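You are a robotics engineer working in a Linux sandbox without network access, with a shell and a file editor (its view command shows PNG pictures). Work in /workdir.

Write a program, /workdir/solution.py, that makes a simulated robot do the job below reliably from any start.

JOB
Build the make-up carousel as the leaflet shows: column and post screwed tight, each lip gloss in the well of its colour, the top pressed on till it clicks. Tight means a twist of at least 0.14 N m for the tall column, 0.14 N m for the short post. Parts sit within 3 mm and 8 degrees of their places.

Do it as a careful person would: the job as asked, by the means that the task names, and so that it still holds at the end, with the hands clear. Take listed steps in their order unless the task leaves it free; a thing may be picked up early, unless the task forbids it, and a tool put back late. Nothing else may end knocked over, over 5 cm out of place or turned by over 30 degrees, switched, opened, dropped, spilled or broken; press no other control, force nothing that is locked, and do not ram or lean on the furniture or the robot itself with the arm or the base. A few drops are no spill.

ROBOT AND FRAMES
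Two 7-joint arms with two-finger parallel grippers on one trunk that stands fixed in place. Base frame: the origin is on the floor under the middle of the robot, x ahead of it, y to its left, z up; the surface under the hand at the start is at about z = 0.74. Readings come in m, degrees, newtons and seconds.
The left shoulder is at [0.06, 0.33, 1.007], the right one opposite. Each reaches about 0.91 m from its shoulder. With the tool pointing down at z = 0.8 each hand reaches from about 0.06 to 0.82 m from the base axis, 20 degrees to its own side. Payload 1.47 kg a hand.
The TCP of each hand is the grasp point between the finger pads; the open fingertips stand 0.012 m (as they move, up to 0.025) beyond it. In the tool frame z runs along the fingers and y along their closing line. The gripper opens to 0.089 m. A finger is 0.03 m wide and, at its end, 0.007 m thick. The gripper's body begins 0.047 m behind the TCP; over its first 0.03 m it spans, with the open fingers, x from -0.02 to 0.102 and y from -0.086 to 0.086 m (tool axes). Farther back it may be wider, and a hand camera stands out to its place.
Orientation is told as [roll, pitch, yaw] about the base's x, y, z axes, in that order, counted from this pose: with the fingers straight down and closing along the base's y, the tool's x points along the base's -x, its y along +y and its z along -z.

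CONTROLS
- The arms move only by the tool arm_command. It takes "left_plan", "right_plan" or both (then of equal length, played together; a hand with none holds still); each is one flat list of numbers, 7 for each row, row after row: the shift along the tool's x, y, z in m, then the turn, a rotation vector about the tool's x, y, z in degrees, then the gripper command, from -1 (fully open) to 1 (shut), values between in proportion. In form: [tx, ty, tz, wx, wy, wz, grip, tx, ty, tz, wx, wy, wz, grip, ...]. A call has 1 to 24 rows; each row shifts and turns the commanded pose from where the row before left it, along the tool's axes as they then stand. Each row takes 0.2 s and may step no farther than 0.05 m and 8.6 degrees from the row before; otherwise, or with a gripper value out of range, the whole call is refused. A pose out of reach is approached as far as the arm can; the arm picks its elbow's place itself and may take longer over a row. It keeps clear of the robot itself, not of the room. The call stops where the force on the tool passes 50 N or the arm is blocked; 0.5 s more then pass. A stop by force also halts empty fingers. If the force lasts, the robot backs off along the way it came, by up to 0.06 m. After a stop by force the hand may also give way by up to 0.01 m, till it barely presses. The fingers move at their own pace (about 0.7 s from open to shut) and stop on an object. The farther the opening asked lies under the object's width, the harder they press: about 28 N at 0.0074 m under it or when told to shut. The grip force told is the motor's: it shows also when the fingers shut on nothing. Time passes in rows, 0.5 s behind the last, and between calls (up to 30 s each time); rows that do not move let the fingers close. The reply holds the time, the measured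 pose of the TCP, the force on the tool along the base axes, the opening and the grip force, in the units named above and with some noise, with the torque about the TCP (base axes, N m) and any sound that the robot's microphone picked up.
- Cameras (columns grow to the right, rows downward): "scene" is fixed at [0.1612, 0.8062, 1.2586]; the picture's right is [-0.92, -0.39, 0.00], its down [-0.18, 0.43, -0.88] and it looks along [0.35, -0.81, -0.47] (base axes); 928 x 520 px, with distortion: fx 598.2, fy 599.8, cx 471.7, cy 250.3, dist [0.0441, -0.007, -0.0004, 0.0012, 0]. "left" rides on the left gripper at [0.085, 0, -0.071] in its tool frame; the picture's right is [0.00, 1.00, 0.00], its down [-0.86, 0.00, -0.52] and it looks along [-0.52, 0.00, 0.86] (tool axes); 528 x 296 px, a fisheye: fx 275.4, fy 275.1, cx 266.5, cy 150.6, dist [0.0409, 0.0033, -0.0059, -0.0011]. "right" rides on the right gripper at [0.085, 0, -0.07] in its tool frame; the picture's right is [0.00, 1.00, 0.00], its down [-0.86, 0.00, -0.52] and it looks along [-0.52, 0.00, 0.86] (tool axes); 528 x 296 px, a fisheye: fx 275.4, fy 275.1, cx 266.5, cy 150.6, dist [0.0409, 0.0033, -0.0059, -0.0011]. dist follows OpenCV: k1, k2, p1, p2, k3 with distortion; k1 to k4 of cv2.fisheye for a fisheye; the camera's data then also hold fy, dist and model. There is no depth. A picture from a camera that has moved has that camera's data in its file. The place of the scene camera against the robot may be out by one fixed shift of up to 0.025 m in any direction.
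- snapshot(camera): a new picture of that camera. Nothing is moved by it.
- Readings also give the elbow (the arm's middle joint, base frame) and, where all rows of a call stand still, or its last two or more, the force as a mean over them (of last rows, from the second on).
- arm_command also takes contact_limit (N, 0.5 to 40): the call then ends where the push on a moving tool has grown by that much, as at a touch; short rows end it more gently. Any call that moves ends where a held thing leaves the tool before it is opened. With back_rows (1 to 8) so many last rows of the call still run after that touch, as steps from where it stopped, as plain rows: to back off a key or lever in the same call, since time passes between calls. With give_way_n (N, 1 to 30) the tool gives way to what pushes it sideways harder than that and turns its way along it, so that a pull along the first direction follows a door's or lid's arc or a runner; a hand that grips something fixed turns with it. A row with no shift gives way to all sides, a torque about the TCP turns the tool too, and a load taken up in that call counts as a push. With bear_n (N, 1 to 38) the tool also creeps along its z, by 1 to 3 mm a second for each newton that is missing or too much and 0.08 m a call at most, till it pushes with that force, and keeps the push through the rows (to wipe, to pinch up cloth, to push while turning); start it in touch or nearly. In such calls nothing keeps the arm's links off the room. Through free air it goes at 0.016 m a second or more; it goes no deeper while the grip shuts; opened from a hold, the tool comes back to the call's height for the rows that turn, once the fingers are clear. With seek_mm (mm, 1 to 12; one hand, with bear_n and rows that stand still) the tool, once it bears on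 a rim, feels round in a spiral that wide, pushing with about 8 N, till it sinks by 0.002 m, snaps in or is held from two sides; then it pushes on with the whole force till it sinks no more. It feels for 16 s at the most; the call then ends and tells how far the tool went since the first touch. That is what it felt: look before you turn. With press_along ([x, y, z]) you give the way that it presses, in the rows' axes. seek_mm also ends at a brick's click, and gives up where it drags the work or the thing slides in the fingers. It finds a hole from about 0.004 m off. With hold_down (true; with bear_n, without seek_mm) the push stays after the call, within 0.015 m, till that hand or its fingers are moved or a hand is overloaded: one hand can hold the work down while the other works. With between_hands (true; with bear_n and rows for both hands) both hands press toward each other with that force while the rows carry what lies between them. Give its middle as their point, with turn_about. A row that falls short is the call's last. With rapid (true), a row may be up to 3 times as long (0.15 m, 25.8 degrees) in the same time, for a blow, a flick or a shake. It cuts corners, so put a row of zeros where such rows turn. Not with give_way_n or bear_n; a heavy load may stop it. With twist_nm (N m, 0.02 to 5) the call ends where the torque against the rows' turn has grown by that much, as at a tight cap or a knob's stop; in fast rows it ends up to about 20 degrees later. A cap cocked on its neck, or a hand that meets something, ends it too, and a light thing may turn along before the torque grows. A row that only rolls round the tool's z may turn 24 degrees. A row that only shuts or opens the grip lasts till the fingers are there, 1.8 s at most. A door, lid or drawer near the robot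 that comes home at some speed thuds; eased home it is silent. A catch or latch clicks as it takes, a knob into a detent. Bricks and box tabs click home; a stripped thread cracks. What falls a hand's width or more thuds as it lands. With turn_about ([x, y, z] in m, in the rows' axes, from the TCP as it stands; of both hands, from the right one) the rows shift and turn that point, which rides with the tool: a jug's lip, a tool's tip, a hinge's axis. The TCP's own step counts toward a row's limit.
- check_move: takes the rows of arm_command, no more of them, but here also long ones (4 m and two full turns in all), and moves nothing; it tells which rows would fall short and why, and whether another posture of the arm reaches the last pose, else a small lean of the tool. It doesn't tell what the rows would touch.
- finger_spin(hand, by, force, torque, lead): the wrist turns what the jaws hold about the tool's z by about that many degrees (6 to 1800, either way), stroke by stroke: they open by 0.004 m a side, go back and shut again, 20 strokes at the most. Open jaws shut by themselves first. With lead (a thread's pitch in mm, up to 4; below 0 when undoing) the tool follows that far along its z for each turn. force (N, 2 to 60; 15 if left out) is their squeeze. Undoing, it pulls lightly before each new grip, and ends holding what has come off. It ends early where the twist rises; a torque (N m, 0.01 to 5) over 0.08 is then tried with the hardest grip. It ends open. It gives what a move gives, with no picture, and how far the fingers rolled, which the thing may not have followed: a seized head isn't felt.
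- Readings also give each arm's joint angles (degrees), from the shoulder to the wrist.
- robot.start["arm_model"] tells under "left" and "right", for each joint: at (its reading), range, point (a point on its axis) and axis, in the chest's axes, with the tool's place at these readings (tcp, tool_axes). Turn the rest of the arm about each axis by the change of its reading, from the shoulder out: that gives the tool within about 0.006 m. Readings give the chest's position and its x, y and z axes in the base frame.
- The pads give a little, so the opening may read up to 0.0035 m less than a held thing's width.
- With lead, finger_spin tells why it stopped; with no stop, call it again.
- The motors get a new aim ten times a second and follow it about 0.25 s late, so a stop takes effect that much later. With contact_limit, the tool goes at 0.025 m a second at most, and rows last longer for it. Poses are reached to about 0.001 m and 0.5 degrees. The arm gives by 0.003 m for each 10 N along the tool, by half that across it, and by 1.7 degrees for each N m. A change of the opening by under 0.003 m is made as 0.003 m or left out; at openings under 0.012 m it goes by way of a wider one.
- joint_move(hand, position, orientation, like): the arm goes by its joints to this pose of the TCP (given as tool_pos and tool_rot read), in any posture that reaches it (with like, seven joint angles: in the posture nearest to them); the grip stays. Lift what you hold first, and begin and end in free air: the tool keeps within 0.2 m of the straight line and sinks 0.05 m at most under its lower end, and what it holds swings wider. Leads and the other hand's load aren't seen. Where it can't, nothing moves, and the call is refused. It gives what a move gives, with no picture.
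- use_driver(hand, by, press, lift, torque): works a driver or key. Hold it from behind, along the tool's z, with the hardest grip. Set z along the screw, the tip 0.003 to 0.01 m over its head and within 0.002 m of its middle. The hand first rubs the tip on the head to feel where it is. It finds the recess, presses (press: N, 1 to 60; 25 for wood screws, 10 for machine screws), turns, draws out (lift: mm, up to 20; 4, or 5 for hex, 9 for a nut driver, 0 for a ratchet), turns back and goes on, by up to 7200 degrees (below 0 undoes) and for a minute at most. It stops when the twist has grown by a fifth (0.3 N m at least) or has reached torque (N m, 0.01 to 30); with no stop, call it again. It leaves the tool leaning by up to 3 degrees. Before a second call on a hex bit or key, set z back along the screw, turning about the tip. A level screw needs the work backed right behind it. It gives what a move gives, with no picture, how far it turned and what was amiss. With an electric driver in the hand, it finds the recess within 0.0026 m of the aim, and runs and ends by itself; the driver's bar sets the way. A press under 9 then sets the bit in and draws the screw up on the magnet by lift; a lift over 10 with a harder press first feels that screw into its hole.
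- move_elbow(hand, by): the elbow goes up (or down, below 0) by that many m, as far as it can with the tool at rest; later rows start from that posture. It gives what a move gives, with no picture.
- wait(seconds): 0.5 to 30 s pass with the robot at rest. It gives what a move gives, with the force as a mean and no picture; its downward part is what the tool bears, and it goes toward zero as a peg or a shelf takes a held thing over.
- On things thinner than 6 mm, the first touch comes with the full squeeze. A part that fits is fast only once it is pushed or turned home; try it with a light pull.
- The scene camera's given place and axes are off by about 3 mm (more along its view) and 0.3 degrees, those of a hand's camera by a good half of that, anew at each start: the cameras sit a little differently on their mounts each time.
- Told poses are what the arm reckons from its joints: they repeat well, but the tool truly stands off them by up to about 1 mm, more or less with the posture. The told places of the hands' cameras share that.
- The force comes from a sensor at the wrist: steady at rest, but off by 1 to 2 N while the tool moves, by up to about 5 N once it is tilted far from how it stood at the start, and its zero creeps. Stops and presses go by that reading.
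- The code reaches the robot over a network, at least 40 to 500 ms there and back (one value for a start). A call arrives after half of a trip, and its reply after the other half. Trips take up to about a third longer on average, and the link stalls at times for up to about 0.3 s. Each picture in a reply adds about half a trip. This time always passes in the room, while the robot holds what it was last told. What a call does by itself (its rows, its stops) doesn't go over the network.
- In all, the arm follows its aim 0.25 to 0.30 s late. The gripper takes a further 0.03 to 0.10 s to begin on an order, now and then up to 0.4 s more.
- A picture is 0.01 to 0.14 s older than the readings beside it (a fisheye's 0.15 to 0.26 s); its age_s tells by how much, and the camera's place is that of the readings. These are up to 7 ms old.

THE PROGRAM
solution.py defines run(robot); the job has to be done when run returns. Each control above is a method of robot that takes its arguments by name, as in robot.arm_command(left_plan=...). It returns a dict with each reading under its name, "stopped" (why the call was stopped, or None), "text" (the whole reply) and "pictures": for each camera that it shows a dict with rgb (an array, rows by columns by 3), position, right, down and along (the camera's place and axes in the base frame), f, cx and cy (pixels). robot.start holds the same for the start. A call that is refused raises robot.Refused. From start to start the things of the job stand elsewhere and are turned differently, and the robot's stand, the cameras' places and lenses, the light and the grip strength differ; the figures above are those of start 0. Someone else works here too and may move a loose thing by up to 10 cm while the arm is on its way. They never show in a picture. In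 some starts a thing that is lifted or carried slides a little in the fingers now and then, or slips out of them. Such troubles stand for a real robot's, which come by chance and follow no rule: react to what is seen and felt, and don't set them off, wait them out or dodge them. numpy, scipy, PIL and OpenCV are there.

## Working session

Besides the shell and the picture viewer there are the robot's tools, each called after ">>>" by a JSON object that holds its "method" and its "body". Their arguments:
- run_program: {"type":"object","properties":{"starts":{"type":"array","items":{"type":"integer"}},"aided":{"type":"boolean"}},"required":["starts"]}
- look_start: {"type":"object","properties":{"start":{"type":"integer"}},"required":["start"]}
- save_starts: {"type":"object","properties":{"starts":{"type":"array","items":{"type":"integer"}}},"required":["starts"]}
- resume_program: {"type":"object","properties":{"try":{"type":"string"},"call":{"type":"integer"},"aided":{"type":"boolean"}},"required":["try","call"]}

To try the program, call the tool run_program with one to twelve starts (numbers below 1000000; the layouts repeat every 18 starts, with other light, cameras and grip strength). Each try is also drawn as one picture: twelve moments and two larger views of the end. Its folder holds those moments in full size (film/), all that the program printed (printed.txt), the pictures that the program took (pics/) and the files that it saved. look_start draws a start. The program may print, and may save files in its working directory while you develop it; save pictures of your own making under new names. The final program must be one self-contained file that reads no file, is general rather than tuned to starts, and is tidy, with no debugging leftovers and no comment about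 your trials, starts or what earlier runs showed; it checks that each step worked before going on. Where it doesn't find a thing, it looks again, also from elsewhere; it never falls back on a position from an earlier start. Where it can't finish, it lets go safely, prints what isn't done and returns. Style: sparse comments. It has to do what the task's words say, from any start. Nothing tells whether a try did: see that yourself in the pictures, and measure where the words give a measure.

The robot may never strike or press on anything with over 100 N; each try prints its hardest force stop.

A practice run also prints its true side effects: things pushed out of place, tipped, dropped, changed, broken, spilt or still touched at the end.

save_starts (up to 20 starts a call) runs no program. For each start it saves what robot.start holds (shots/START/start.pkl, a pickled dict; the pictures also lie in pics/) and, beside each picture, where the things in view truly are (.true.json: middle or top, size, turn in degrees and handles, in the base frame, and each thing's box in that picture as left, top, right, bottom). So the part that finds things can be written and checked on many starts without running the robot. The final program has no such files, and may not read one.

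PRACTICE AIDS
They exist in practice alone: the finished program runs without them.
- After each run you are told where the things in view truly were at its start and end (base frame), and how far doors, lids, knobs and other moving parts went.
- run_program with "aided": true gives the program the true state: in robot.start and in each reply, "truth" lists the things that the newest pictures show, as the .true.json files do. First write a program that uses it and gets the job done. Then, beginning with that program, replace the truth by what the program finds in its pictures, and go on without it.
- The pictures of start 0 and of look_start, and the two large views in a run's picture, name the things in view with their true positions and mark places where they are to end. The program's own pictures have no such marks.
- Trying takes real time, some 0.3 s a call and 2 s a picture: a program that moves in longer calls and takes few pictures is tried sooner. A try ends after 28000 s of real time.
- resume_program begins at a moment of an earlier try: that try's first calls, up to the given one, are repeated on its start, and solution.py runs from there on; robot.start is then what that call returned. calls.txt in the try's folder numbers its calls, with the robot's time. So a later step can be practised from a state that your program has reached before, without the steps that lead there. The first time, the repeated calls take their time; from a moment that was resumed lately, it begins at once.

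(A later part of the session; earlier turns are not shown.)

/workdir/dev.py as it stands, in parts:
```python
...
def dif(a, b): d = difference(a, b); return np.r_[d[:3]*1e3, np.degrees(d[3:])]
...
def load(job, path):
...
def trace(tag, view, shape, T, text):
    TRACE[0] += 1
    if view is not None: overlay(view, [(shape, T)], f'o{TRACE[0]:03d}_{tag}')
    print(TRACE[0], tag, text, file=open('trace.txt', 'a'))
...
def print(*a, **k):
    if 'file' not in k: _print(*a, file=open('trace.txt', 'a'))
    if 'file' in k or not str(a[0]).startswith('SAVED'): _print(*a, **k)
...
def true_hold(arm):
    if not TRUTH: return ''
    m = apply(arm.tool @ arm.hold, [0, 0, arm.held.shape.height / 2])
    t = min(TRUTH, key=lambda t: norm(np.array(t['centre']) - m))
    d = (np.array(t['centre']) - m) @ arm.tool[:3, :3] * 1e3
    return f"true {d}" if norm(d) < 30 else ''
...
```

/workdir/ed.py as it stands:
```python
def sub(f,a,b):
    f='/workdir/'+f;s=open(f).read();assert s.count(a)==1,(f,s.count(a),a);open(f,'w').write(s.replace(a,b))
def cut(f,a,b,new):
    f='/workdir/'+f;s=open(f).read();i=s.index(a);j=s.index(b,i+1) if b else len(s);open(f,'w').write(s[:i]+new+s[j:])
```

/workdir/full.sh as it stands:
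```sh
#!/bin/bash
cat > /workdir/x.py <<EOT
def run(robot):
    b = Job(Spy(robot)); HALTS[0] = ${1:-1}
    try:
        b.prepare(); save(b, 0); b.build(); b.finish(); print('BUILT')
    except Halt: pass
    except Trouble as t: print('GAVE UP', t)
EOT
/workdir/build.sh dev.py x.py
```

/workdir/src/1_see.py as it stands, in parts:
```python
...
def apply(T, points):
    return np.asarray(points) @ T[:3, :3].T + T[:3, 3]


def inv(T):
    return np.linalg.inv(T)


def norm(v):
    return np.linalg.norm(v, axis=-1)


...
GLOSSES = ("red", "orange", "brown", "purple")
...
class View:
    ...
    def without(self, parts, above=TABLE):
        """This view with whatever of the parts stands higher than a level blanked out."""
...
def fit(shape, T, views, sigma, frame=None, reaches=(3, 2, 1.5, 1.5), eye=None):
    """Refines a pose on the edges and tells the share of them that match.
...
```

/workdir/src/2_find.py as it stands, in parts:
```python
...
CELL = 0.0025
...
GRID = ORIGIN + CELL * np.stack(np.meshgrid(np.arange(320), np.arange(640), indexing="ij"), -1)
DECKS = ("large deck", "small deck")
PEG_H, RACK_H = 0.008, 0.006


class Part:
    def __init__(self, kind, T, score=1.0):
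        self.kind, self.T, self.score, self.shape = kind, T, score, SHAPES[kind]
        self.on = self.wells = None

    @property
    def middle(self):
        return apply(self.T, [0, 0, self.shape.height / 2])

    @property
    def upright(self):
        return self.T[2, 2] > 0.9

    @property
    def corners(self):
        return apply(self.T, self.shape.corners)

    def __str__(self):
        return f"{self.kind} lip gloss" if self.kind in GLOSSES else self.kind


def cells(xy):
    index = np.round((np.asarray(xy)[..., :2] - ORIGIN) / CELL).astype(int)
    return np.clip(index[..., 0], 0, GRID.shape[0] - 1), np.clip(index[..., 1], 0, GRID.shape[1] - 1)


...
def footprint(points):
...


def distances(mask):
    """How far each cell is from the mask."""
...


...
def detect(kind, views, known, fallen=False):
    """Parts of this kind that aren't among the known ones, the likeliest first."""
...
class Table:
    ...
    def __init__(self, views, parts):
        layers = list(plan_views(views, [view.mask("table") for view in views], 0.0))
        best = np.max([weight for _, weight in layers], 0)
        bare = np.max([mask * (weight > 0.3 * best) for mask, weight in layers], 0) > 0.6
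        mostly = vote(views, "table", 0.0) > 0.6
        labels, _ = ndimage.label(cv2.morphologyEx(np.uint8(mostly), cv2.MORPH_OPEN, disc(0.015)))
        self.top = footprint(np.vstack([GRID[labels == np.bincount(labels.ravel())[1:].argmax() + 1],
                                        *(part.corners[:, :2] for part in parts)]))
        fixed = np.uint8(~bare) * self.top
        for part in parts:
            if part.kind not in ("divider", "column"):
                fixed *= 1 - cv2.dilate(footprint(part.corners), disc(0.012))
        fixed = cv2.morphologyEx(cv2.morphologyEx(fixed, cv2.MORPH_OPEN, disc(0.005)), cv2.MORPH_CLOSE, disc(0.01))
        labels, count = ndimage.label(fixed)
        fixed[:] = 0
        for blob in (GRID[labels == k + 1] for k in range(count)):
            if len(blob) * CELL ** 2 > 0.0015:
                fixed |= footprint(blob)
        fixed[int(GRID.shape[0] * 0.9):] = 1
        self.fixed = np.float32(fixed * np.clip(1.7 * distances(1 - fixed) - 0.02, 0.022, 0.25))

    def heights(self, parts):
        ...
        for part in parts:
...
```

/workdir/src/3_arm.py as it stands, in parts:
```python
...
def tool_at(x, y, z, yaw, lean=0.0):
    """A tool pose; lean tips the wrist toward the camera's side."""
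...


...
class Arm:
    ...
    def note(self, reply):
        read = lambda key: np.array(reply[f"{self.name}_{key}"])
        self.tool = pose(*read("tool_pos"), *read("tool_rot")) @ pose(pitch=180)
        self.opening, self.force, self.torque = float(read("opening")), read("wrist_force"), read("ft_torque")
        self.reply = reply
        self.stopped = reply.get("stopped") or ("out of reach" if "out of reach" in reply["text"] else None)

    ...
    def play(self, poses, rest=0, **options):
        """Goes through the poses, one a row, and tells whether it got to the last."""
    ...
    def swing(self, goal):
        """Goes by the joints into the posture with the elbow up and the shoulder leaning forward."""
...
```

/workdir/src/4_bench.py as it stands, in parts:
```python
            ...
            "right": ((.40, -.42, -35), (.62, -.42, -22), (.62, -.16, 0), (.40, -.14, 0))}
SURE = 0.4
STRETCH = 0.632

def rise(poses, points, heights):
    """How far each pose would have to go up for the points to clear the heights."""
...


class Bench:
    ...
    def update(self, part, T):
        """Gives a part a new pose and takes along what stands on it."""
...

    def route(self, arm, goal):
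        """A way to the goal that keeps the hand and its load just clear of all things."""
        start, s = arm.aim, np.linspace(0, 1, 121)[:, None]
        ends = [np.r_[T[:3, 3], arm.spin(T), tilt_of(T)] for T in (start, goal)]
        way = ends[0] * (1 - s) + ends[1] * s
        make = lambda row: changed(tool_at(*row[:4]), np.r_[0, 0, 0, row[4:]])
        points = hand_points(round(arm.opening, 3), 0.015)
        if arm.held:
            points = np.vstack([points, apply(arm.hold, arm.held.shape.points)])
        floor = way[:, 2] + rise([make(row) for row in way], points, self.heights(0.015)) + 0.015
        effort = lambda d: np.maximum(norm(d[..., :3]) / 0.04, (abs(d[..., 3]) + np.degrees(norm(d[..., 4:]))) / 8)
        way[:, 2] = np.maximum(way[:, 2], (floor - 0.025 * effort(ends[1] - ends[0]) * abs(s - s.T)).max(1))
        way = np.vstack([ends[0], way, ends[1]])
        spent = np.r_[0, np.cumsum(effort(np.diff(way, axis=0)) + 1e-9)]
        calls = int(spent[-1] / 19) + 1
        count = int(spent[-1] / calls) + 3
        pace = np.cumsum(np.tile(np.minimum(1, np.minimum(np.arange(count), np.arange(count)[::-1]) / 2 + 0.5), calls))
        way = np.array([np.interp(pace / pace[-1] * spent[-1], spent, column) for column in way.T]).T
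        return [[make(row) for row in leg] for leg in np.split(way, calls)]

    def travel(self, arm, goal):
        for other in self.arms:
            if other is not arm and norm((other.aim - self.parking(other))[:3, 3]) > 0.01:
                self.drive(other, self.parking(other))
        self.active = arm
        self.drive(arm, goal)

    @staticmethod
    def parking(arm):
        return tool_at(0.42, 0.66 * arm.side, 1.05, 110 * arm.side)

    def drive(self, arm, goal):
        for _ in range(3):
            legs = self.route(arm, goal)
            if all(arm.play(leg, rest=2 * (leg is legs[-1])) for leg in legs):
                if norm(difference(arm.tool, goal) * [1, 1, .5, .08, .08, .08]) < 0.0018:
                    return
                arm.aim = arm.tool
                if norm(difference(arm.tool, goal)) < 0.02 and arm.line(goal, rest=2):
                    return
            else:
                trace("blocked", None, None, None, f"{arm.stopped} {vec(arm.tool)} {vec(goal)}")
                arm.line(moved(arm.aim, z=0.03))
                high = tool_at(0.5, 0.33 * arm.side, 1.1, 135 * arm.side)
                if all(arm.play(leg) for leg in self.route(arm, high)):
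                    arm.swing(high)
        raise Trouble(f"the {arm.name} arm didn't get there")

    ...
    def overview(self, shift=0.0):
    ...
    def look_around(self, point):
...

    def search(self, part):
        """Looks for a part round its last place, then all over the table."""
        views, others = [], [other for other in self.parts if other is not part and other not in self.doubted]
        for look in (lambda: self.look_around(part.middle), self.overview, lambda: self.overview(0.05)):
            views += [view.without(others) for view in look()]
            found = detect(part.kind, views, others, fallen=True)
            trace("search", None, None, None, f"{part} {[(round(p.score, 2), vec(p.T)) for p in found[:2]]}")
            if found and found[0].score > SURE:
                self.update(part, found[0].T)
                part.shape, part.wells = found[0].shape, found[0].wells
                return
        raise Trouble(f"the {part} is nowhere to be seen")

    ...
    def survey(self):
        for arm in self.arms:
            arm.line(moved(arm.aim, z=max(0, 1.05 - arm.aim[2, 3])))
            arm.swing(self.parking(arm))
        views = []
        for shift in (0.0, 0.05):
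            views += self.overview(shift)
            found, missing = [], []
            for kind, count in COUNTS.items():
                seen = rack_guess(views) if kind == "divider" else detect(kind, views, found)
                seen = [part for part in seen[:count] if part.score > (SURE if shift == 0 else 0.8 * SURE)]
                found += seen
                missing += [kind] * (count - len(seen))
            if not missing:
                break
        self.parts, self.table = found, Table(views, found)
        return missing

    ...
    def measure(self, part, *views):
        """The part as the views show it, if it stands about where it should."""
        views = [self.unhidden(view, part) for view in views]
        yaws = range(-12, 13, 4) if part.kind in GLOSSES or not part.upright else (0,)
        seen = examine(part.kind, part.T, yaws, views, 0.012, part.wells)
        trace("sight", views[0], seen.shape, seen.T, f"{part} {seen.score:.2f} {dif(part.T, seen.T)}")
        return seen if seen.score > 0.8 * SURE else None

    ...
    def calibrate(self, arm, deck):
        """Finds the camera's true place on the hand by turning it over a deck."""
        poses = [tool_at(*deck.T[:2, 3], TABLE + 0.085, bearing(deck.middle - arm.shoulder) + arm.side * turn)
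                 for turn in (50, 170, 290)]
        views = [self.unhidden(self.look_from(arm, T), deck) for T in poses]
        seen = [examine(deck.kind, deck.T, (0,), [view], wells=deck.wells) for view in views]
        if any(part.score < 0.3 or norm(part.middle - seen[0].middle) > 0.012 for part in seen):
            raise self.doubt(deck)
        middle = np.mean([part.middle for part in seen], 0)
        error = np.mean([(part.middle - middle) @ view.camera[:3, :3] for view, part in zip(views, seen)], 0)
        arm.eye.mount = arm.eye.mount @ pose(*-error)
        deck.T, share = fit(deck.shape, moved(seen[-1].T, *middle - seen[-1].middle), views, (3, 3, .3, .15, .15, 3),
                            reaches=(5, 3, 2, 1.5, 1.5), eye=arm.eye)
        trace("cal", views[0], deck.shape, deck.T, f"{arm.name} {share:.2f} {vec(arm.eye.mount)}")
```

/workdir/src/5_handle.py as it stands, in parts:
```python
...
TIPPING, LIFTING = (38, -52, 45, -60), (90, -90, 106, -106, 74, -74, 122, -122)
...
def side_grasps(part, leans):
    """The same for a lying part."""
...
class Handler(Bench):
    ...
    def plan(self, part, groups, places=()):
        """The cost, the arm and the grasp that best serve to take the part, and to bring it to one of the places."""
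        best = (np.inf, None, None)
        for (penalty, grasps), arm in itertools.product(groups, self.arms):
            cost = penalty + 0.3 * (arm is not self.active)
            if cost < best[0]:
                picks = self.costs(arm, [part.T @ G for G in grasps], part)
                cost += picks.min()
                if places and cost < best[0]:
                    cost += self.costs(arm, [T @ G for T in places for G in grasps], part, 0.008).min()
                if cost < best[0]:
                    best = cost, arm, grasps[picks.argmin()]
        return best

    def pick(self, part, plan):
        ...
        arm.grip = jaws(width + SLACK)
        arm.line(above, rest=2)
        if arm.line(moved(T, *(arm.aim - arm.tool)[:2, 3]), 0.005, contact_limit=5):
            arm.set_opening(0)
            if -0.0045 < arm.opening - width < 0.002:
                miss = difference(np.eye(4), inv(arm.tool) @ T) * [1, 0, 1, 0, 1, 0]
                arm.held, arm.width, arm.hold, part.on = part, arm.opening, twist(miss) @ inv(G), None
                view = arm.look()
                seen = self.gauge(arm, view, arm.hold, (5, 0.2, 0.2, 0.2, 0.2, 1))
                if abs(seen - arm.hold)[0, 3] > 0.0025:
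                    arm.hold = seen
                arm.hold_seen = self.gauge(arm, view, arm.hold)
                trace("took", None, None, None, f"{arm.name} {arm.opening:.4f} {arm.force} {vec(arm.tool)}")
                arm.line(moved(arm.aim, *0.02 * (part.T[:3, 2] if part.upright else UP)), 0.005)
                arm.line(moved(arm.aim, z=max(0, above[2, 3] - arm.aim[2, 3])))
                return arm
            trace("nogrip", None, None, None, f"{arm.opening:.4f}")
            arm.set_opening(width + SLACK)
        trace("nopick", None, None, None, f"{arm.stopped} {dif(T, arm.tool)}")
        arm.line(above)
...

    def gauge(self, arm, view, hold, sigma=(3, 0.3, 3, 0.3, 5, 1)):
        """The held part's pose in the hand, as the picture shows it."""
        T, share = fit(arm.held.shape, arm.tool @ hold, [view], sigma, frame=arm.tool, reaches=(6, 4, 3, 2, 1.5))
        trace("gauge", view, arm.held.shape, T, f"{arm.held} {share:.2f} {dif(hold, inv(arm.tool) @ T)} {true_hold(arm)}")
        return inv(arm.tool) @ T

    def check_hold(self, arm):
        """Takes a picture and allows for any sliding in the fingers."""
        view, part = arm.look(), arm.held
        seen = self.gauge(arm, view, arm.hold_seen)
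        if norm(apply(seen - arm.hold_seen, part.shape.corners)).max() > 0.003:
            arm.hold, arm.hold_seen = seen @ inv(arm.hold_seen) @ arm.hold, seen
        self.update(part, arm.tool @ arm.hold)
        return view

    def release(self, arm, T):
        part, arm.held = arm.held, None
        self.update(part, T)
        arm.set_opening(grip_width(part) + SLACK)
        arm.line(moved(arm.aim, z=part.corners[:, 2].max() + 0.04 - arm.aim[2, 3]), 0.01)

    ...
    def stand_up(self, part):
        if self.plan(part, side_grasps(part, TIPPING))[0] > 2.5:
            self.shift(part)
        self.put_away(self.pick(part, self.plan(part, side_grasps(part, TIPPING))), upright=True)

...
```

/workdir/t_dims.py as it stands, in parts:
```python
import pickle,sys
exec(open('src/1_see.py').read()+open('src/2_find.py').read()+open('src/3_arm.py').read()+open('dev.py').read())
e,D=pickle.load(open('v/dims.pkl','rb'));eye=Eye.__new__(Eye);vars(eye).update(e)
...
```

View /workdir/v/a.png

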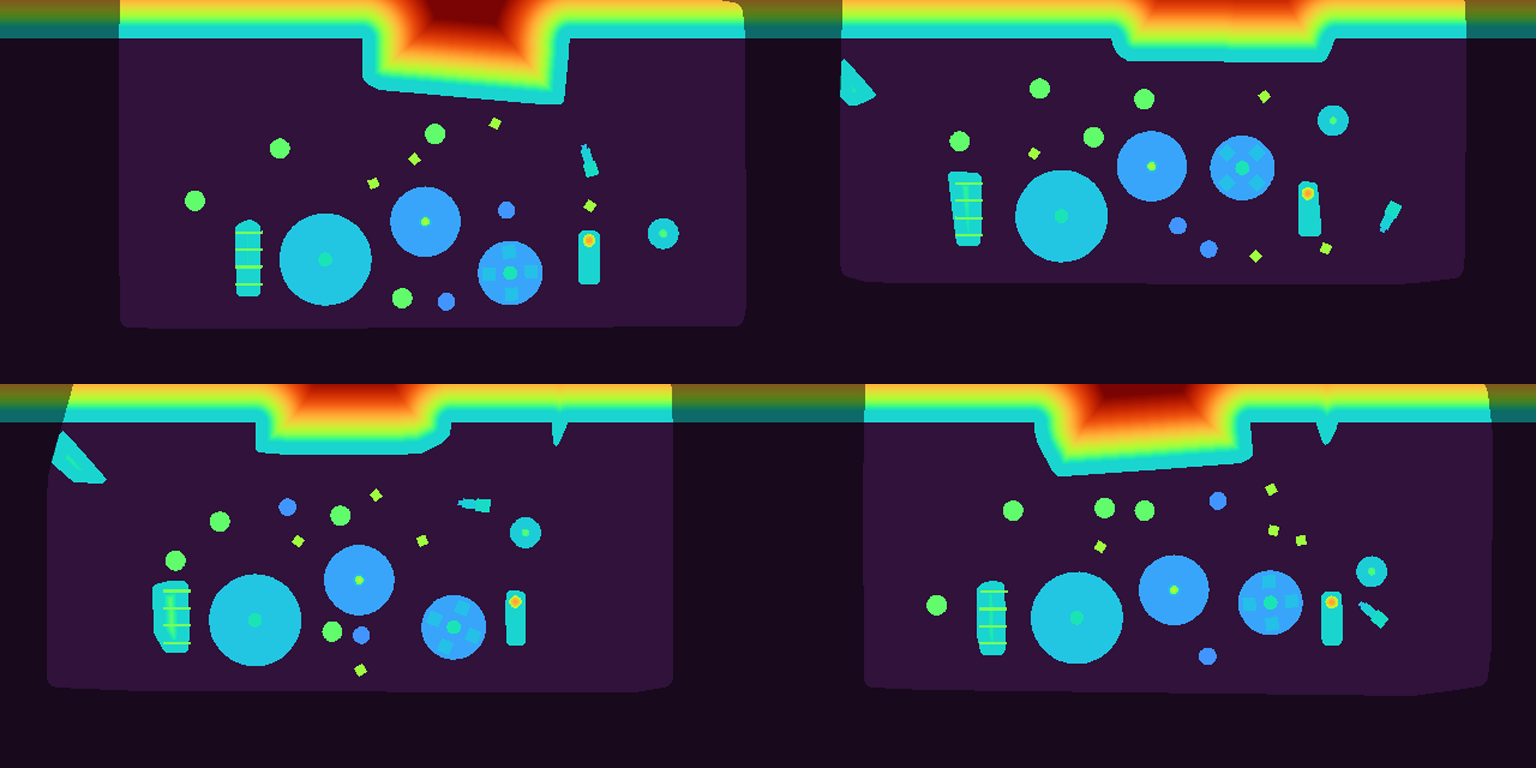

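```bash
cd /workdir && grep -h "Trying\|blocked" runs/027_start[134]/trace.txt | cut -c1-200; for s in 1 4; do grep "gauge" runs/027_start$s/trace.txt | awk 'NR%3!=1' | cut -c1-110 | sed 's/  */ /g' | paste - - | cut -c1-220; done
```

```text
182 blocked out of reach [ 607.1  -18.1 1028.8 -179.9   -0.3   13.6] [615.9  16.1 967.2 180.   -0.1  17.2]
Trying again: the orange lip gloss didn't go home.
Trying again: the brown lip gloss didn't go home.
Trying again: no way to take the divider.
Trying again: no way to take the divider.
Trying again: no way to take the divider.
112 blocked out of reach [742.   -3.5 828.8 180.  -15.4  30.6] [748.7  14.1 826.  180.  -16.   30. ]
6 gauge ring 1.00 [ 0.6 -0.2 -1.1 0. -0. -0. ] true [ 0.7 0.5 -0.6]	8 gauge ring 1.00 [-0. -0. 0. -0. -0.2 -0. ] true [ 0.7 -0.7 -0.3]
12 gauge foot 0.81 [-0.6 -0.2 -0.6 0.1 -0.4 -0. ] true [-0.3 -0.3 -0.3]	14 gauge foot 0.74 [ 0.2 -0. 0. 0.1 0.2 -0. ] true [-0.6 -1. 0.3]
19 gauge ring 1.00 [ 0. -0.2 -1.2 0.1 -0.3 0. ] true [ 0.7 -0.5 -0.7]	21 gauge ring 1.00 [ 0.1 -0. -0.1 0. 0.2 0. ] true [-0.3 -0.4 -0.1]
29 gauge large deck 0.80 [-0.5 0. -0.3 0.1 -0.2 -0.1] true [ 0.1 -1.1 0.3]	31 gauge large deck 0.77 [ 0. 0. 0.1 -0. -0.1 0. ] true [-0.2 -0.6 0. ]
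41 gauge column 0.38 [-0.4 0.1 -1. -0.3 -0.2 0. ] 	43 gauge column 0.61 [-0.1 0.3 1.3 -0.3 0.8 0.1] 
52 gauge divider 1.00 [-0.2 0. -0.3 -0. 0.9 0.1] true [-0.1 -0.5 -0.5]	54 gauge divider 0.99 [-1.7 -0.1 1.7 0.1 -1.8 -0.3] true [-0. 0.1 -0.4]
63 gauge divider 0.86 [-0.8 0.1 0.6 -0. -0.8 0.2] true [ 0.5 -0.2 -0.5]	65 gauge divider 0.99 [-0.8 -0.3 0.4 0.2 -0.5 -0.8] true [ 1. -0.5 -1.3]
72 gauge divider 1.00 [ 0.4 0.1 -0.5 -0. 1.3 0.2] true [ 0.3 -0.3 -0.4]	74 gauge divider 0.99 [-1.6 -0.4 1.6 0.1 -2. 0.1] true [ 1.1 -0.1 -0.1]
82 gauge divider 0.97 [-1.9 -0.1 1.2 0.1 -0.8 -0.5] true [ 0.1 -1.3 -0.1]	84 gauge divider 0.99 [ 0.2 0.2 -0.3 -0.1 -0.3 0.5] true [ 0.5 -0.4 -1.1]
95 gauge pot 0.68 [-1.9 -0. 0.5 -0.1 -0.9 0.1] true [-0.4 -0.4 -0.2]	97 gauge pot 0.75 [-0.1 -0.1 0.3 0. 0.2 0.1] true [-0.5 -0.1 0.4]
104 gauge pot 0.75 [-2. -0.3 0.8 0.1 -0.6 -0.1] true [-1.5 0.2 0.5]	106 gauge pot 0.65 [ 0.1 -0.3 0.3 0.2 0.6 -0.3] true [-0.8 0. 0.9]
113 gauge pot 0.55 [-1.5 -0.4 1.2 0.2 0.6 -0.1] true [-0.7 -0.5 0.5]	115 gauge pot 0.59 [-0.1 -0.2 1. 0.1 1.5 -0.1] true [-0.8 -0. 0.8]
119 gauge pot 0.73 [-0.6 -0.5 0.2 0.2 -0.8 0.2] true [0.4 0.3 0. ]	121 gauge pot 0.67 [-0.1 0.2 -0.1 -0. -0.1 -0.1] true [0.7 0.1 0. ]
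128 gauge pot 0.84 [-1.4 -0.4 1. 0.1 -0.7 0.2] true [-0. 0.5 -0.1]	130 gauge pot 0.55 [-0.1 -0. -0.3 0.1 -0.3 0. ] true [ 0.5 -0. 0.6]
138 gauge ring 1.00 [ 0.5 -0.2 -1.2 0.1 -0.2 -0. ] true [ 0.5 -0.2 -0.5]	140 gauge ring 1.00 [ 0. 0. -0. 0. 0. 0.] true [ 0.9 -0.2 -0.1]
147 gauge small deck 0.76 [ 0.5 -0.3 -0.6 0. -0. 0. ] 	149 gauge small deck 0.82 [ 0. 0.1 0. -0.1 0.2 -0. ] 
163 gauge post 0.64 [-0.7 -0.3 -0. 0.1 -2. 0.5] 	165 gauge post 0.64 [ 0.2 -0. -1.1 0. -1.9 -0.1] 
169 gauge post 0.30 [-0.7 -0.1 0.5 0.1 1.2 0. ] 	171 gauge post 0.38 [-1.1 -0.2 1.7 0. 0.4 0.1] 
180 gauge red lip gloss 0.85 [ 0.1 -0.4 -1.8 0.2 -1.4 0.1] true [-0.9 -0.5 -0.2]	183 gauge red lip gloss 0.55 [-0.6 -0. 1.5 0. 1.4 -0.1] true [-0.4 -0.3 -0.3]
190 gauge orange lip gloss 0.86 [ 0.3 -0. -2.2 -0.1 -2.1 -0. ] true [-0.4 -0.2 -0.1]	192 gauge orange lip gloss 0.22 [11. -0.3 0.6 0.1 8.4 -0.5] true [0.2 0. 0.3]
197 gauge orange lip gloss 0.56 [-6.3 0.4 -2.5 -0.2 -4.3 0.2] true [-3.9 0.5 -7.5]	200 gauge orange lip gloss 0.81 [-0.8 0.1 -0.1 -0.1 0. 0.3] true [-0.2 0.7 -0.4]
203 gauge orange lip gloss 0.51 [-2.6 -0.3 -2.4 0.1 -5.2 -0.3] true [-0.5 -0.5 -0.8]	223 gauge brown lip gloss 0.60 [-0.6 -0.3 -0. 0.1 -0. -0.4] true [-0.4 -0.6 -0.2]
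226 gauge brown lip gloss 0.40 [-1.4 0.1 2.9 -0.1 1.7 0.3] true [ 0.6 -1. -0.2]	230 gauge brown lip gloss 0.30 [ 1.2 0.1 -1.3 -0. -0.6 0.1] true [ 2.1 -0.5 -2.4]
234 gauge brown lip gloss 0.83 [-0.4 -0.3 -0.1 0.1 0.1 -0.1] true [ 0.6 -0.3 -0.5]	235 gauge brown lip gloss 0.85 [ 0.2 -0.3 -1.2 0. -0.7 -0. ] true [ 0.6 -0.3 -0.5]
243 gauge purple lip gloss 0.52 [-0.3 0.1 0.1 -0. 0. -0. ] true [ 1.5 -1. -0.1]	244 gauge purple lip gloss 0.53 [-0.6 0.1 1.2 -0.1 1. -0.1] true [ 1.5 -1. -0.1]
253 gauge top 0.85 [ 0.2 -0.2 -0.4 0. -0.1 -0.1] 	254 gauge top 0.87 [ 0.5 -0.2 -0.8 -0. 0.1 -0.2] 
259 gauge top 0.79 [-0.3 -0.2 -0.4 0. -0.1 -0.1] 	260 gauge top 0.83 [-0. -0.2 -0.8 0. 0. -0.1] 
6 gauge foot 0.73 [ 0.1 0.1 -0.4 0.1 -0.4 0.1] true [ 0.3 0.5 -0.2]	8 gauge foot 0.70 [ 0. -0. 0.1 -0.1 -0.3 -0.1] true [ 0.2 -0.5 0.4]
13 gauge ring 1.00 [ 0.7 -0.1 -0.7 -0. -0.3 -0. ] true [ 0.3 -0.2 -0.3]	15 gauge ring 1.00 [ 0.2 -0. -0.1 -0. 0.3 -0. ] true [ 0.7 -0.3 -0. ]
22 gauge large deck 0.77 [ 0.1 0. -0.1 0.3 0.1 0.1] true [ 0.4 -0.9 0.1]	24 gauge large deck 0.73 [ 0.1 0.1 -0.1 -0.2 -0. -0. ] true [ 0.4 0.1 -0. ]
31 gauge column 0.49 [ 0.6 0.3 -1.5 -0.2 -1. -0.1] 	33 gauge column 0.65 [ 0.8 0.1 -1.5 -0.1 0.6 -0.1] 
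42 gauge divider 0.87 [-0.5 0.1 1.4 -0.1 -0.6 0.6] true [ 1. 0.1 -0.1]	44 gauge divider 0.90 [-0.9 -0.3 0.7 0.1 -0.3 0.2] true [ 0.5 -0. 0. ]
51 gauge divider 1.00 [-1.2 -0.1 1.5 -0. -0.5 0.1] true [ 0.4 -0.7 -0. ]	53 gauge divider 0.00 [-0. 0. 0. 0. 0. -0.] true [ 0.5 -0.5 -0.1]
60 gauge divider 0.92 [-1.3 0.1 1.3 -0.1 -1.1 0.6] true [ 0.4 -0.1 0.1]	62 gauge divider 0.00 [-0. 0. 0. -0. -0. 0.] true [1.1 0.1 0.4]
73 gauge divider 0.95 [-0.1 0. 0.7 -0.1 -0.8 0.6] true [ 1.4 0.2 -0.1]	75 gauge divider 0.97 [-0.1 -0.3 0.4 0.2 0.3 -0.5] true [ 1.7 -0.4 -0.7]
87 gauge pot 0.66 [ 0.7 -0. 0.5 0. -0.6 0. ] true [ 2.1 -0.3 -0. ]	89 gauge pot 0.71 [-0. 0. -0.1 -0. -0. -0. ] true [ 1.1 -0.3 -0.4]
96 gauge pot 0.84 [-1.4 -0.1 0.8 0.1 -0.5 -0. ] true [-0.4 -0.1 -0. ]	98 gauge pot 0.62 [-0. -0.2 -0.2 0. -0.2 0.2] true [-0.9 -0.1 -0.1]
105 gauge pot 0.71 [-2.2 -0.1 1.3 0.1 -0.8 -0. ] true [-0.8 -0.1 -0.1]	107 gauge pot 0.70 [-0. -0.4 -0.4 0.2 -0.1 -0. ] true [-0.6 -0.2 0.7]
115 gauge pot 0.72 [ 0.2 0. 0.4 -0. -0.4 -0.1] true [ 1.3 -0. 0.5]	117 gauge pot 0.66 [-0.1 0.1 0. -0.1 -0.3 -0.2] true [0.3 0.3 0.5]
124 gauge ring 1.00 [ 1. 0. -1. -0. -0. -0.] true [ 0.6 0.4 -0.3]	126 gauge ring 1.00 [-0. 0. 0. 0. -0.1 0. ] true [ 0.4 -0.5 0.4]
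130 gauge ring 1.00 [ 0.9 0. -1.1 0. 0.4 0. ] true [ 0.1 0.5 -0.1]	132 gauge ring 0.98 [-0.1 -0. 0.1 0.1 -0.1 0. ] true [0.2 0. 0.7]
139 gauge small deck 0.78 [-0.3 -0. 0. 0.1 -0.4 -0.1] 	141 gauge small deck 0.83 [ 0. 0. 0.1 -0. 0.1 -0. ] 
149 gauge post 0.42 [ 5.5 -0. 0.8 -0. 6.1 0.2] 	151 gauge post 0.39 [-1.3 -0.1 -2. 0. -2.4 0.1] 
155 gauge post 0.10 [-0.2 -0. 0.2 -0.1 0.4 0. ] 	157 gauge post 0.44 [-0.2 0. 0.1 0. -0.2 -0.1] 
167 gauge red lip gloss 0.85 [ 0.5 -0.5 -0.5 0.2 -0.5 0.4] true [ 0.6 -0.4 0.6]	169 gauge red lip gloss 0.47 [ 0. -0.3 0.3 0.2 1.6 0.6] true [ 0.4 -0.1 1.1]
176 gauge orange lip gloss 0.85 [-0.3 0.1 -1.1 -0.1 -2. -0.1] true [0.1 0.3 0.4]	178 gauge orange lip gloss 0.46 [ 0.4 -0.1 -1. 0. -1. 0.1] true [ 0.2 -0.2 0.8]
185 gauge brown lip gloss 0.61 [-0.3 -0.1 2.2 0. 1. 0. ] true [ 1.7 -0.7 0.1]	187 gauge brown lip gloss 0.28 [ 0.4 0.1 -0.3 -0. 0.1 -0.2] true [ 2.5 -0.4 -0.1]
195 gauge purple lip gloss 0.79 [ 0.8 -0.5 -1.1 0.3 -1.3 -0.4] true [ 0.7 -0.5 0.3]	197 gauge purple lip gloss 0.60 [ 0.9 -0. -1. 0.1 2.4 0.3] true [ 0.8 -0.1 -0.2]
204 gauge top 0.86 [-0.2 0. -0.4 -0.1 0.2 0. ] 	206 gauge top 0.88 [ 0.1 -0. 0. 0. 0.2 0.1] 
```

```bash
cd /workdir && python3 - <<'E'
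import re,pickle,numpy as np
st=pickle.load(open('shots/0/start.pkl','rb'))
am=st['arm_model']
for h in ('left','right'):
    print(h,[ (j['range']) for j in (am[h]['joints'] if 'joints' in am[h] else am[h])])
for run in ('027_start1','027_start4'):
    L=open(f'runs/{run}/log.txt').read().split('\n')
    rows=[]
    for l in L:
        m=re.findall(r'\[([-\d., e]+)\]',l)
        if 'arm_command' in l and len(m)>=5:
            rows.append((int(l.split()[0]),'L' if 'left_plan' in l else 'R',[float(x) for x in m[0].split(',')],[float(x) for x in m[1].split(',')],[float(x) for x in m[4].split(',')],'out of reach' in l,l))
    for h in 'LR':
        Q=np.array([r[4] for r in rows if r[1]==h]);print(run,h,'min',Q.min(0),'max',Q.max(0))
    k=[i for i,r in enumerate(rows) if r[5]][0]
    R=[r for r in rows[:k+1] if r[1]=='R']
    last=None
    for r in R:
        if last is None or abs(r[4][0]-last)>12 or r is R[-1]: print(r[0],r[2],r[3],r[4]); last=r[4][0]
    print(R[-1][6][-400:])
E
```

```text
Traceback (most recent call last):
  File "<stdin>", line 5, in <module>
TypeError: string indices must be integers, not 'str'
```

```bash
cd /workdir && python3 - <<'E'
import re,pickle,numpy as np
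st=pickle.load(open('shots/0/start.pkl','rb'))
am=st['arm_model']
print(str(am['right'])[:1500])
for run in ('027_start1','027_start4'):
    L=open(f'runs/{run}/log.txt').read().split('\n')
    rows=[]
    for l in L:
        m=re.findall(r'\[([-\d., e]+)\]',l)
        if 'arm_command' in l and len(m)>=5:
            rows.append((int(l.split()[0]),'L' if 'left_plan' in l else 'R',[float(x) for x in m[0].split(',')],[float(x) for x in m[1].split(',')],[float(x) for x in m[4].split(',')],'out of reach' in l,l))
    for h in 'LR':
        Q=np.array([r[4] for r in rows if r[1]==h]);print(run,h,'min',Q.min(0),'max',Q.max(0))
    k=[i for i,r in enumerate(rows) if r[5]][0]
    R=[r for r in rows[:k+1] if r[1]=='R']
    last=None
    for r in R:
        if last is None or abs(r[4][0]-last)>15 or r is R[-1]: print(r[0],np.round(r[2],2),round(r[3][2]),np.round(r[4]).astype(int)); last=r[4][0]
    print(R[-1][6][-300:])
E
```

```text
{'at': [83.2, -47.06, -56.47, 127.8, -37.8, 84.33, -138.22], 'range': [[-175.0, 175.0], [-116.0, 118.0], [-175.0, 175.0], [-3.0, 181.0], [-175.0, 175.0], [-95.0, 178.0], [-175.0, 175.0]], 'point': [[0.06, -0.33, 0.0], [0.06, -0.33, 0.0], [0.0346, -0.543, 0.1996], [0.0804, -0.5286, 0.2208], [0.3708, -0.333, 0.2482], [0.3708, -0.333, 0.2482], [0.4275, -0.2823, 0.1512]], 'axis': [[0.0, 0.0, 1.0], [-0.993, 0.1184, 0.0], [-0.0867, -0.727, 0.6812], [-0.4812, 0.6293, 0.6103], [0.7424, 0.6627, -0.098], [-0.6659, 0.746, 0.0005], [0.0003, 0.0009, -1.0]], 'slides': [False, False, False, False, False, False, False], 'tcp': [0.4276, -0.2822, 0.0014], 'tool_axes': [[-1.0, 0.0005, -0.0003], [0.0005, 1.0, 0.0009], [0.0003, 0.0009, -1.0]]}
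027_start1 L min [ -48.8  -27.5  -28.5   52.2  -46.6   24.  -168.9] max [ 36.3  63.6  44.1 139.4  62.2  82.7 134.4]
027_start1 R min [ -12.8  -98.8 -124.3   50.  -155.2   24.  -175.4] max [175.2  62.7  32.1 143.4  51.8 118.  137.8]
3 [ 0.5  -0.17  1.05] 0 [  14   -3    6  106    0   76 -160]
18 [ 0.62 -0.16  0.98] 0 [  35   24  -23   86    9   73 -169]
26 [ 0.67 -0.19  0.82] 83 [ 54  57 -61  84  52  70  82]
126 [ 0.61 -0.33  0.91] -105 [ 129  -34 -118  101  -33   65  -52]
135 [0.57 0.   0.89] -75 [ 171  -47 -119   85  -42   72  -49]
152 [ 0.42 -0.66  1.05] -110 [ 78 -72 -61  95 -68 116 -68]
178 [ 0.52 -0.03  0.93] -27 [153 -70 -81  97 -69  96 -80]
182 [ 0.42 -0.66  1.05] -110 [ 79 -74 -59  94 -69 118 -67]
388 [ 0.67 -0.19  0.82] -89 [147 -81 -90  81 -81  91 -43]
398 [0.57 0.   0.97] -28 [169 -70 -82  73 -73 104 -87]
429 [ 0.57 -0.25  0.88] -118 [117 -65 -84 127 -93  82   6]
430 [ 0.56 -0.5   0.83] 153 [  76  -85  -98  143 -146   67   82]
438 [ 0.57 -0.51  0.79] 90 [ 97 -98 -85  88 -61  92  95]
452 [0.58 0.   0.96] 107 [167 -66 -88  75 -67  98 137]
467 [ 0.5  -0.36  0.84] 156 [ 95 -52 -91 128 -59  67  61]
475 [ 0.61 -0.02  1.03] -166 [174 -59 -92  57 -63 104  40]
: 17} 1018.7 [0.6071, -0.0181, 1.0288] [-0.1, 0.3, -166.4] [0.9, 0.3, 0.9] [-0.06, 0.16, 0.01] 0.018 [174.5, -59.2, -92.5, 56.8, -62.6, 104.1, 40.5] right hand out of reach, approached as far as the arm can: row 12 (row 12: joint 1 at its end (1 is at the shoulder); short by 0.003 m and 0.0 degrees)
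027_start4 L min [ -43.8  -26.7  -42.3   47.6  -31.3   27.7 -167. ] max [ 39.4  65.5  42.7 143.8   9.4  81.5 108.8]
027_start4 R min [ -64.2  -87.4 -125.6   44.8  -94.7   16.6 -175.5] max [175.5  67.8  40.7 144.8  91.3 118.   92.9]
3 [ 0.43 -0.18  1.05] 0 [  82  -26  -48  118  -19   80 -140]
14 [ 0.4  -0.42  0.98] -35 [  28  -30  -37  137  -18   69 -143]
20 [ 0.4  -0.14  0.98] 0 [  47  -16  -16  131   -5   65 -146]
26 [ 0.56 -0.25  0.82] 79 [ 69  40 -67 116  46  56  79]
28 [ 0.49 -0.46  0.94] 164 [  87    9 -105  124   10   58   -9]
99 [ 0.56 -0.38  0.9 ] -120 [ 117  -22 -117  114  -23   58  -49]
107 [ 0.56 -0.03  0.89] -90 [ 166  -40 -121   94  -37   67  -36]
120 [ 0.42 -0.66  1.05] -110 [ 78 -72 -61  95 -67 116 -68]
305 [ 0.58 -0.32  0.94] -130 [110 -70 -78 109 -69  87  -7]
306 [ 0.74 -0.    0.83] -149 [176 -87 -87  54 -95  79  19]
n': 14} 594.0 [0.742, -0.0035, 0.8288] [0.0, 15.4, -149.4] [0.6, -0.2, -0.3] [0.02, 0.06, 0.04] 0.0886 [175.5, -87.4, -86.9, 53.6, -94.7, 79.4, 18.8] right hand out of reach, approached as far as the arm can: row 12 (row 12: joint 1 at its end (1 is at the shoulder); short by 0.02 m and 1.0 degrees)
```

```bash
cd /workdir && python3 - <<'E'
from ed import *
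# thresholds
sub('src/2_find.py','''PEG_H, RACK_H = 0.008, 0.006
''','''PEG_H, RACK_H = 0.008, 0.006
# The least score at which a part counts as seen.
SURE = {"large deck": 0.22, "small deck": 0.25, "foot": 0.3, "ring": 0.35, "column": 0.33, "post": 0.42, "top": 0.45,
        "pot": 0.35, "divider": 0.35, **dict.fromkeys(GLOSSES, 0.3)}
''')
sub('src/2_find.py','''    @property
    def upright(self):''','''    @property
    def sure(self):
        return self.score > SURE[self.kind]

    @property
    def upright(self):''')
sub('src/4_bench.py','SURE = 0.4\n','')
sub('src/4_bench.py','found[0].score > SURE:','found[0].sure:')
sub('src/4_bench.py','if part.score > (SURE if shift == 0 else 0.8 * SURE)]','if part.sure]')
sub('src/4_bench.py','return seen if seen.score > 0.8 * SURE else None','return seen if seen.score > 0.8 * SURE[part.kind] else None')
sub('src/4_bench.py','if any(part.score < 0.3 or norm','if any(not part.sure or norm')
sub('src/4_bench.py','''        views, others = [], [other for other in self.parts if other is not part and other not in self.doubted]
        for look in (lambda: self.look_around(part.middle), self.overview, lambda: self.overview(0.05)):
            views += [view.without(others) for view in look()]
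            found = detect(part.kind, views, others, fallen=True)
''','''        others = [other for other in self.parts if other is not part and other not in self.doubted]
        for look in (lambda: self.look_around(part.middle), self.overview, lambda: self.overview(0.05)):
            found = detect(part.kind, [view.without(others) for view in look()], others, fallen=True)
''')
# blobs
sub('src/2_find.py','''        fixed[:] = 0
        for blob in (GRID[labels == k + 1] for k in range(count)):
            if len(blob) * CELL ** 2 > 0.0015:
                fixed |= footprint(blob)
        fixed[int(GRID.shape[0] * 0.9):] = 1
        self.fixed = np.float32(fixed * np.clip(1.7 * distances(1 - fixed) - 0.02, 0.022, 0.25))
''','''        low, tall = np.zeros_like(fixed), np.zeros_like(fixed)
        for blob in (footprint(GRID[labels == k + 1]) for k in range(count) if (labels == k + 1).sum() > 240):
            holder = any(blob[cells(part.middle)] for part in parts if part.kind in ("divider", "column"))
            (low if holder else tall)[blob > 0] = 1
        tall[int(GRID.shape[0] * 0.9):] = 1
        self.fixed = np.float32(np.maximum(0.022 * low, tall * np.clip(1.7 * distances(1 - tall) - 0.02, 0.022, 0.25)))
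''')
# plan: nearer arm for mere shifts
sub('src/5_handle.py','''            cost = penalty + 0.3 * (arm is not self.active)
''','''            cost = penalty + 0.3 * (arm is not self.active) + 3 * (not places) * norm((part.middle - arm.shoulder)[:2])
''')
sub('src/5_handle.py','if self.plan(part, side_grasps(part, TIPPING))[0] > 2.5:','if self.plan(part, side_grasps(part, TIPPING))[0] > 4:')
# posture
sub('src/3_arm.py','''self.torque = float(read("opening")), read("wrist_force"), read("ft_torque")''','''self.joints = float(read("opening")), read("wrist_force"), read("joint angles")''')
sub('src/4_bench.py','''        self.active = arm
        self.drive(arm, goal)
''','''        self.active = arm
        if not arm.held and abs(arm.joints[2]) > 65 and norm((goal - arm.aim)[:3, 3]) > 0.08:
            self.unwind(arm)
        self.drive(arm, goal)

    def unwind(self, arm):
        """Gets the arm out of a posture in which its shoulder would run into a stop."""
        high = tool_at(0.5, 0.4 * arm.side, 1.1, 135 * arm.side)
        if all(arm.play(leg) for leg in self.route(arm, high)):
            arm.swing(high)
        trace("unwind", None, None, None, f"{arm.name} {arm.joints}")
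''')
sub('src/4_bench.py','''                high = tool_at(0.5, 0.33 * arm.side, 1.1, 135 * arm.side)
                if all(arm.play(leg) for leg in self.route(arm, high)):
                    arm.swing(high)
''','''                self.unwind(arm)
''')
# gauge
cut('src/5_handle.py','    def gauge','    def release','''    def gauge(self, arm, view, hold, sigma=(3, 0.3, 3, 0.3, 5, 1)):
        """The held part's pose in the hand as the picture shows it, and how much better that matches than hold."""
        shape, start = arm.held.shape, arm.tool @ hold
        T, share = fit(shape, start, [view], sigma, frame=arm.tool, reaches=(6, 4, 3, 2, 1.5))
        gain = share - fit(shape, start, [view], np.full(6, 0.1), frame=arm.tool, reaches=(1.5,))[1]
        trace("gauge", view, shape, T, f"{arm.held} {share:.2f} {gain:.2f} {dif(hold, inv(arm.tool) @ T)} {true_hold(arm)} {arm.opening:.4f}")
        return inv(arm.tool) @ T, gain

    def check_hold(self, arm):
        """Takes a picture and allows for any sliding in the fingers."""
        view, part = arm.look(), arm.held
        lowest = apply(arm.tool @ arm.hold, part.shape.corners)[:, 2].min()
        seen, gain = self.gauge(arm, view.without([p for p in self.parts if p is not part], lowest), arm.hold_seen)
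        if gain > 0.15 and norm(apply(seen - arm.hold_seen, part.shape.corners)).max() > 0.002:
            trace("SLID", None, None, None, "")
            arm.hold, arm.hold_seen = seen @ inv(arm.hold_seen) @ arm.hold, seen
        self.update(part, arm.tool @ arm.hold)
        return view

''')
sub('src/5_handle.py','''                seen = self.gauge(arm, view, arm.hold, (5, 0.2, 0.2, 0.2, 0.2, 1))
''','''                seen = self.gauge(arm, view, arm.hold, (5, 0.2, 0.2, 0.2, 0.2, 1))[0]
''')
sub('src/5_handle.py','arm.hold_seen = self.gauge(arm, view, arm.hold)','arm.hold_seen = self.gauge(arm, view, arm.hold)[0]')
# transit floor
sub('src/4_bench.py','''points, self.heights(0.015)) + 0.015
        effort''','''points, np.maximum(self.heights(0.015), least)) + 0.015
        effort''')
sub('src/4_bench.py','''        floor = way[:, 2] + rise(''','''        least = 0.055 * (norm((goal - start)[:2, 3]) > 0.08)
        floor = way[:, 2] + rise(''')
E
grep -n "torque" src/*.py | cut -c1-150; ./full.sh 3
```

```text
src/6_job.py:84:            arm.note(self.robot.finger_spin(hand=arm.name, by=900, force=30, torque=TWIST, lead=PITCH))
src/6_job.py:87:            if "torque asked for" in arm.reply["text"]:
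1459 solution.py
```

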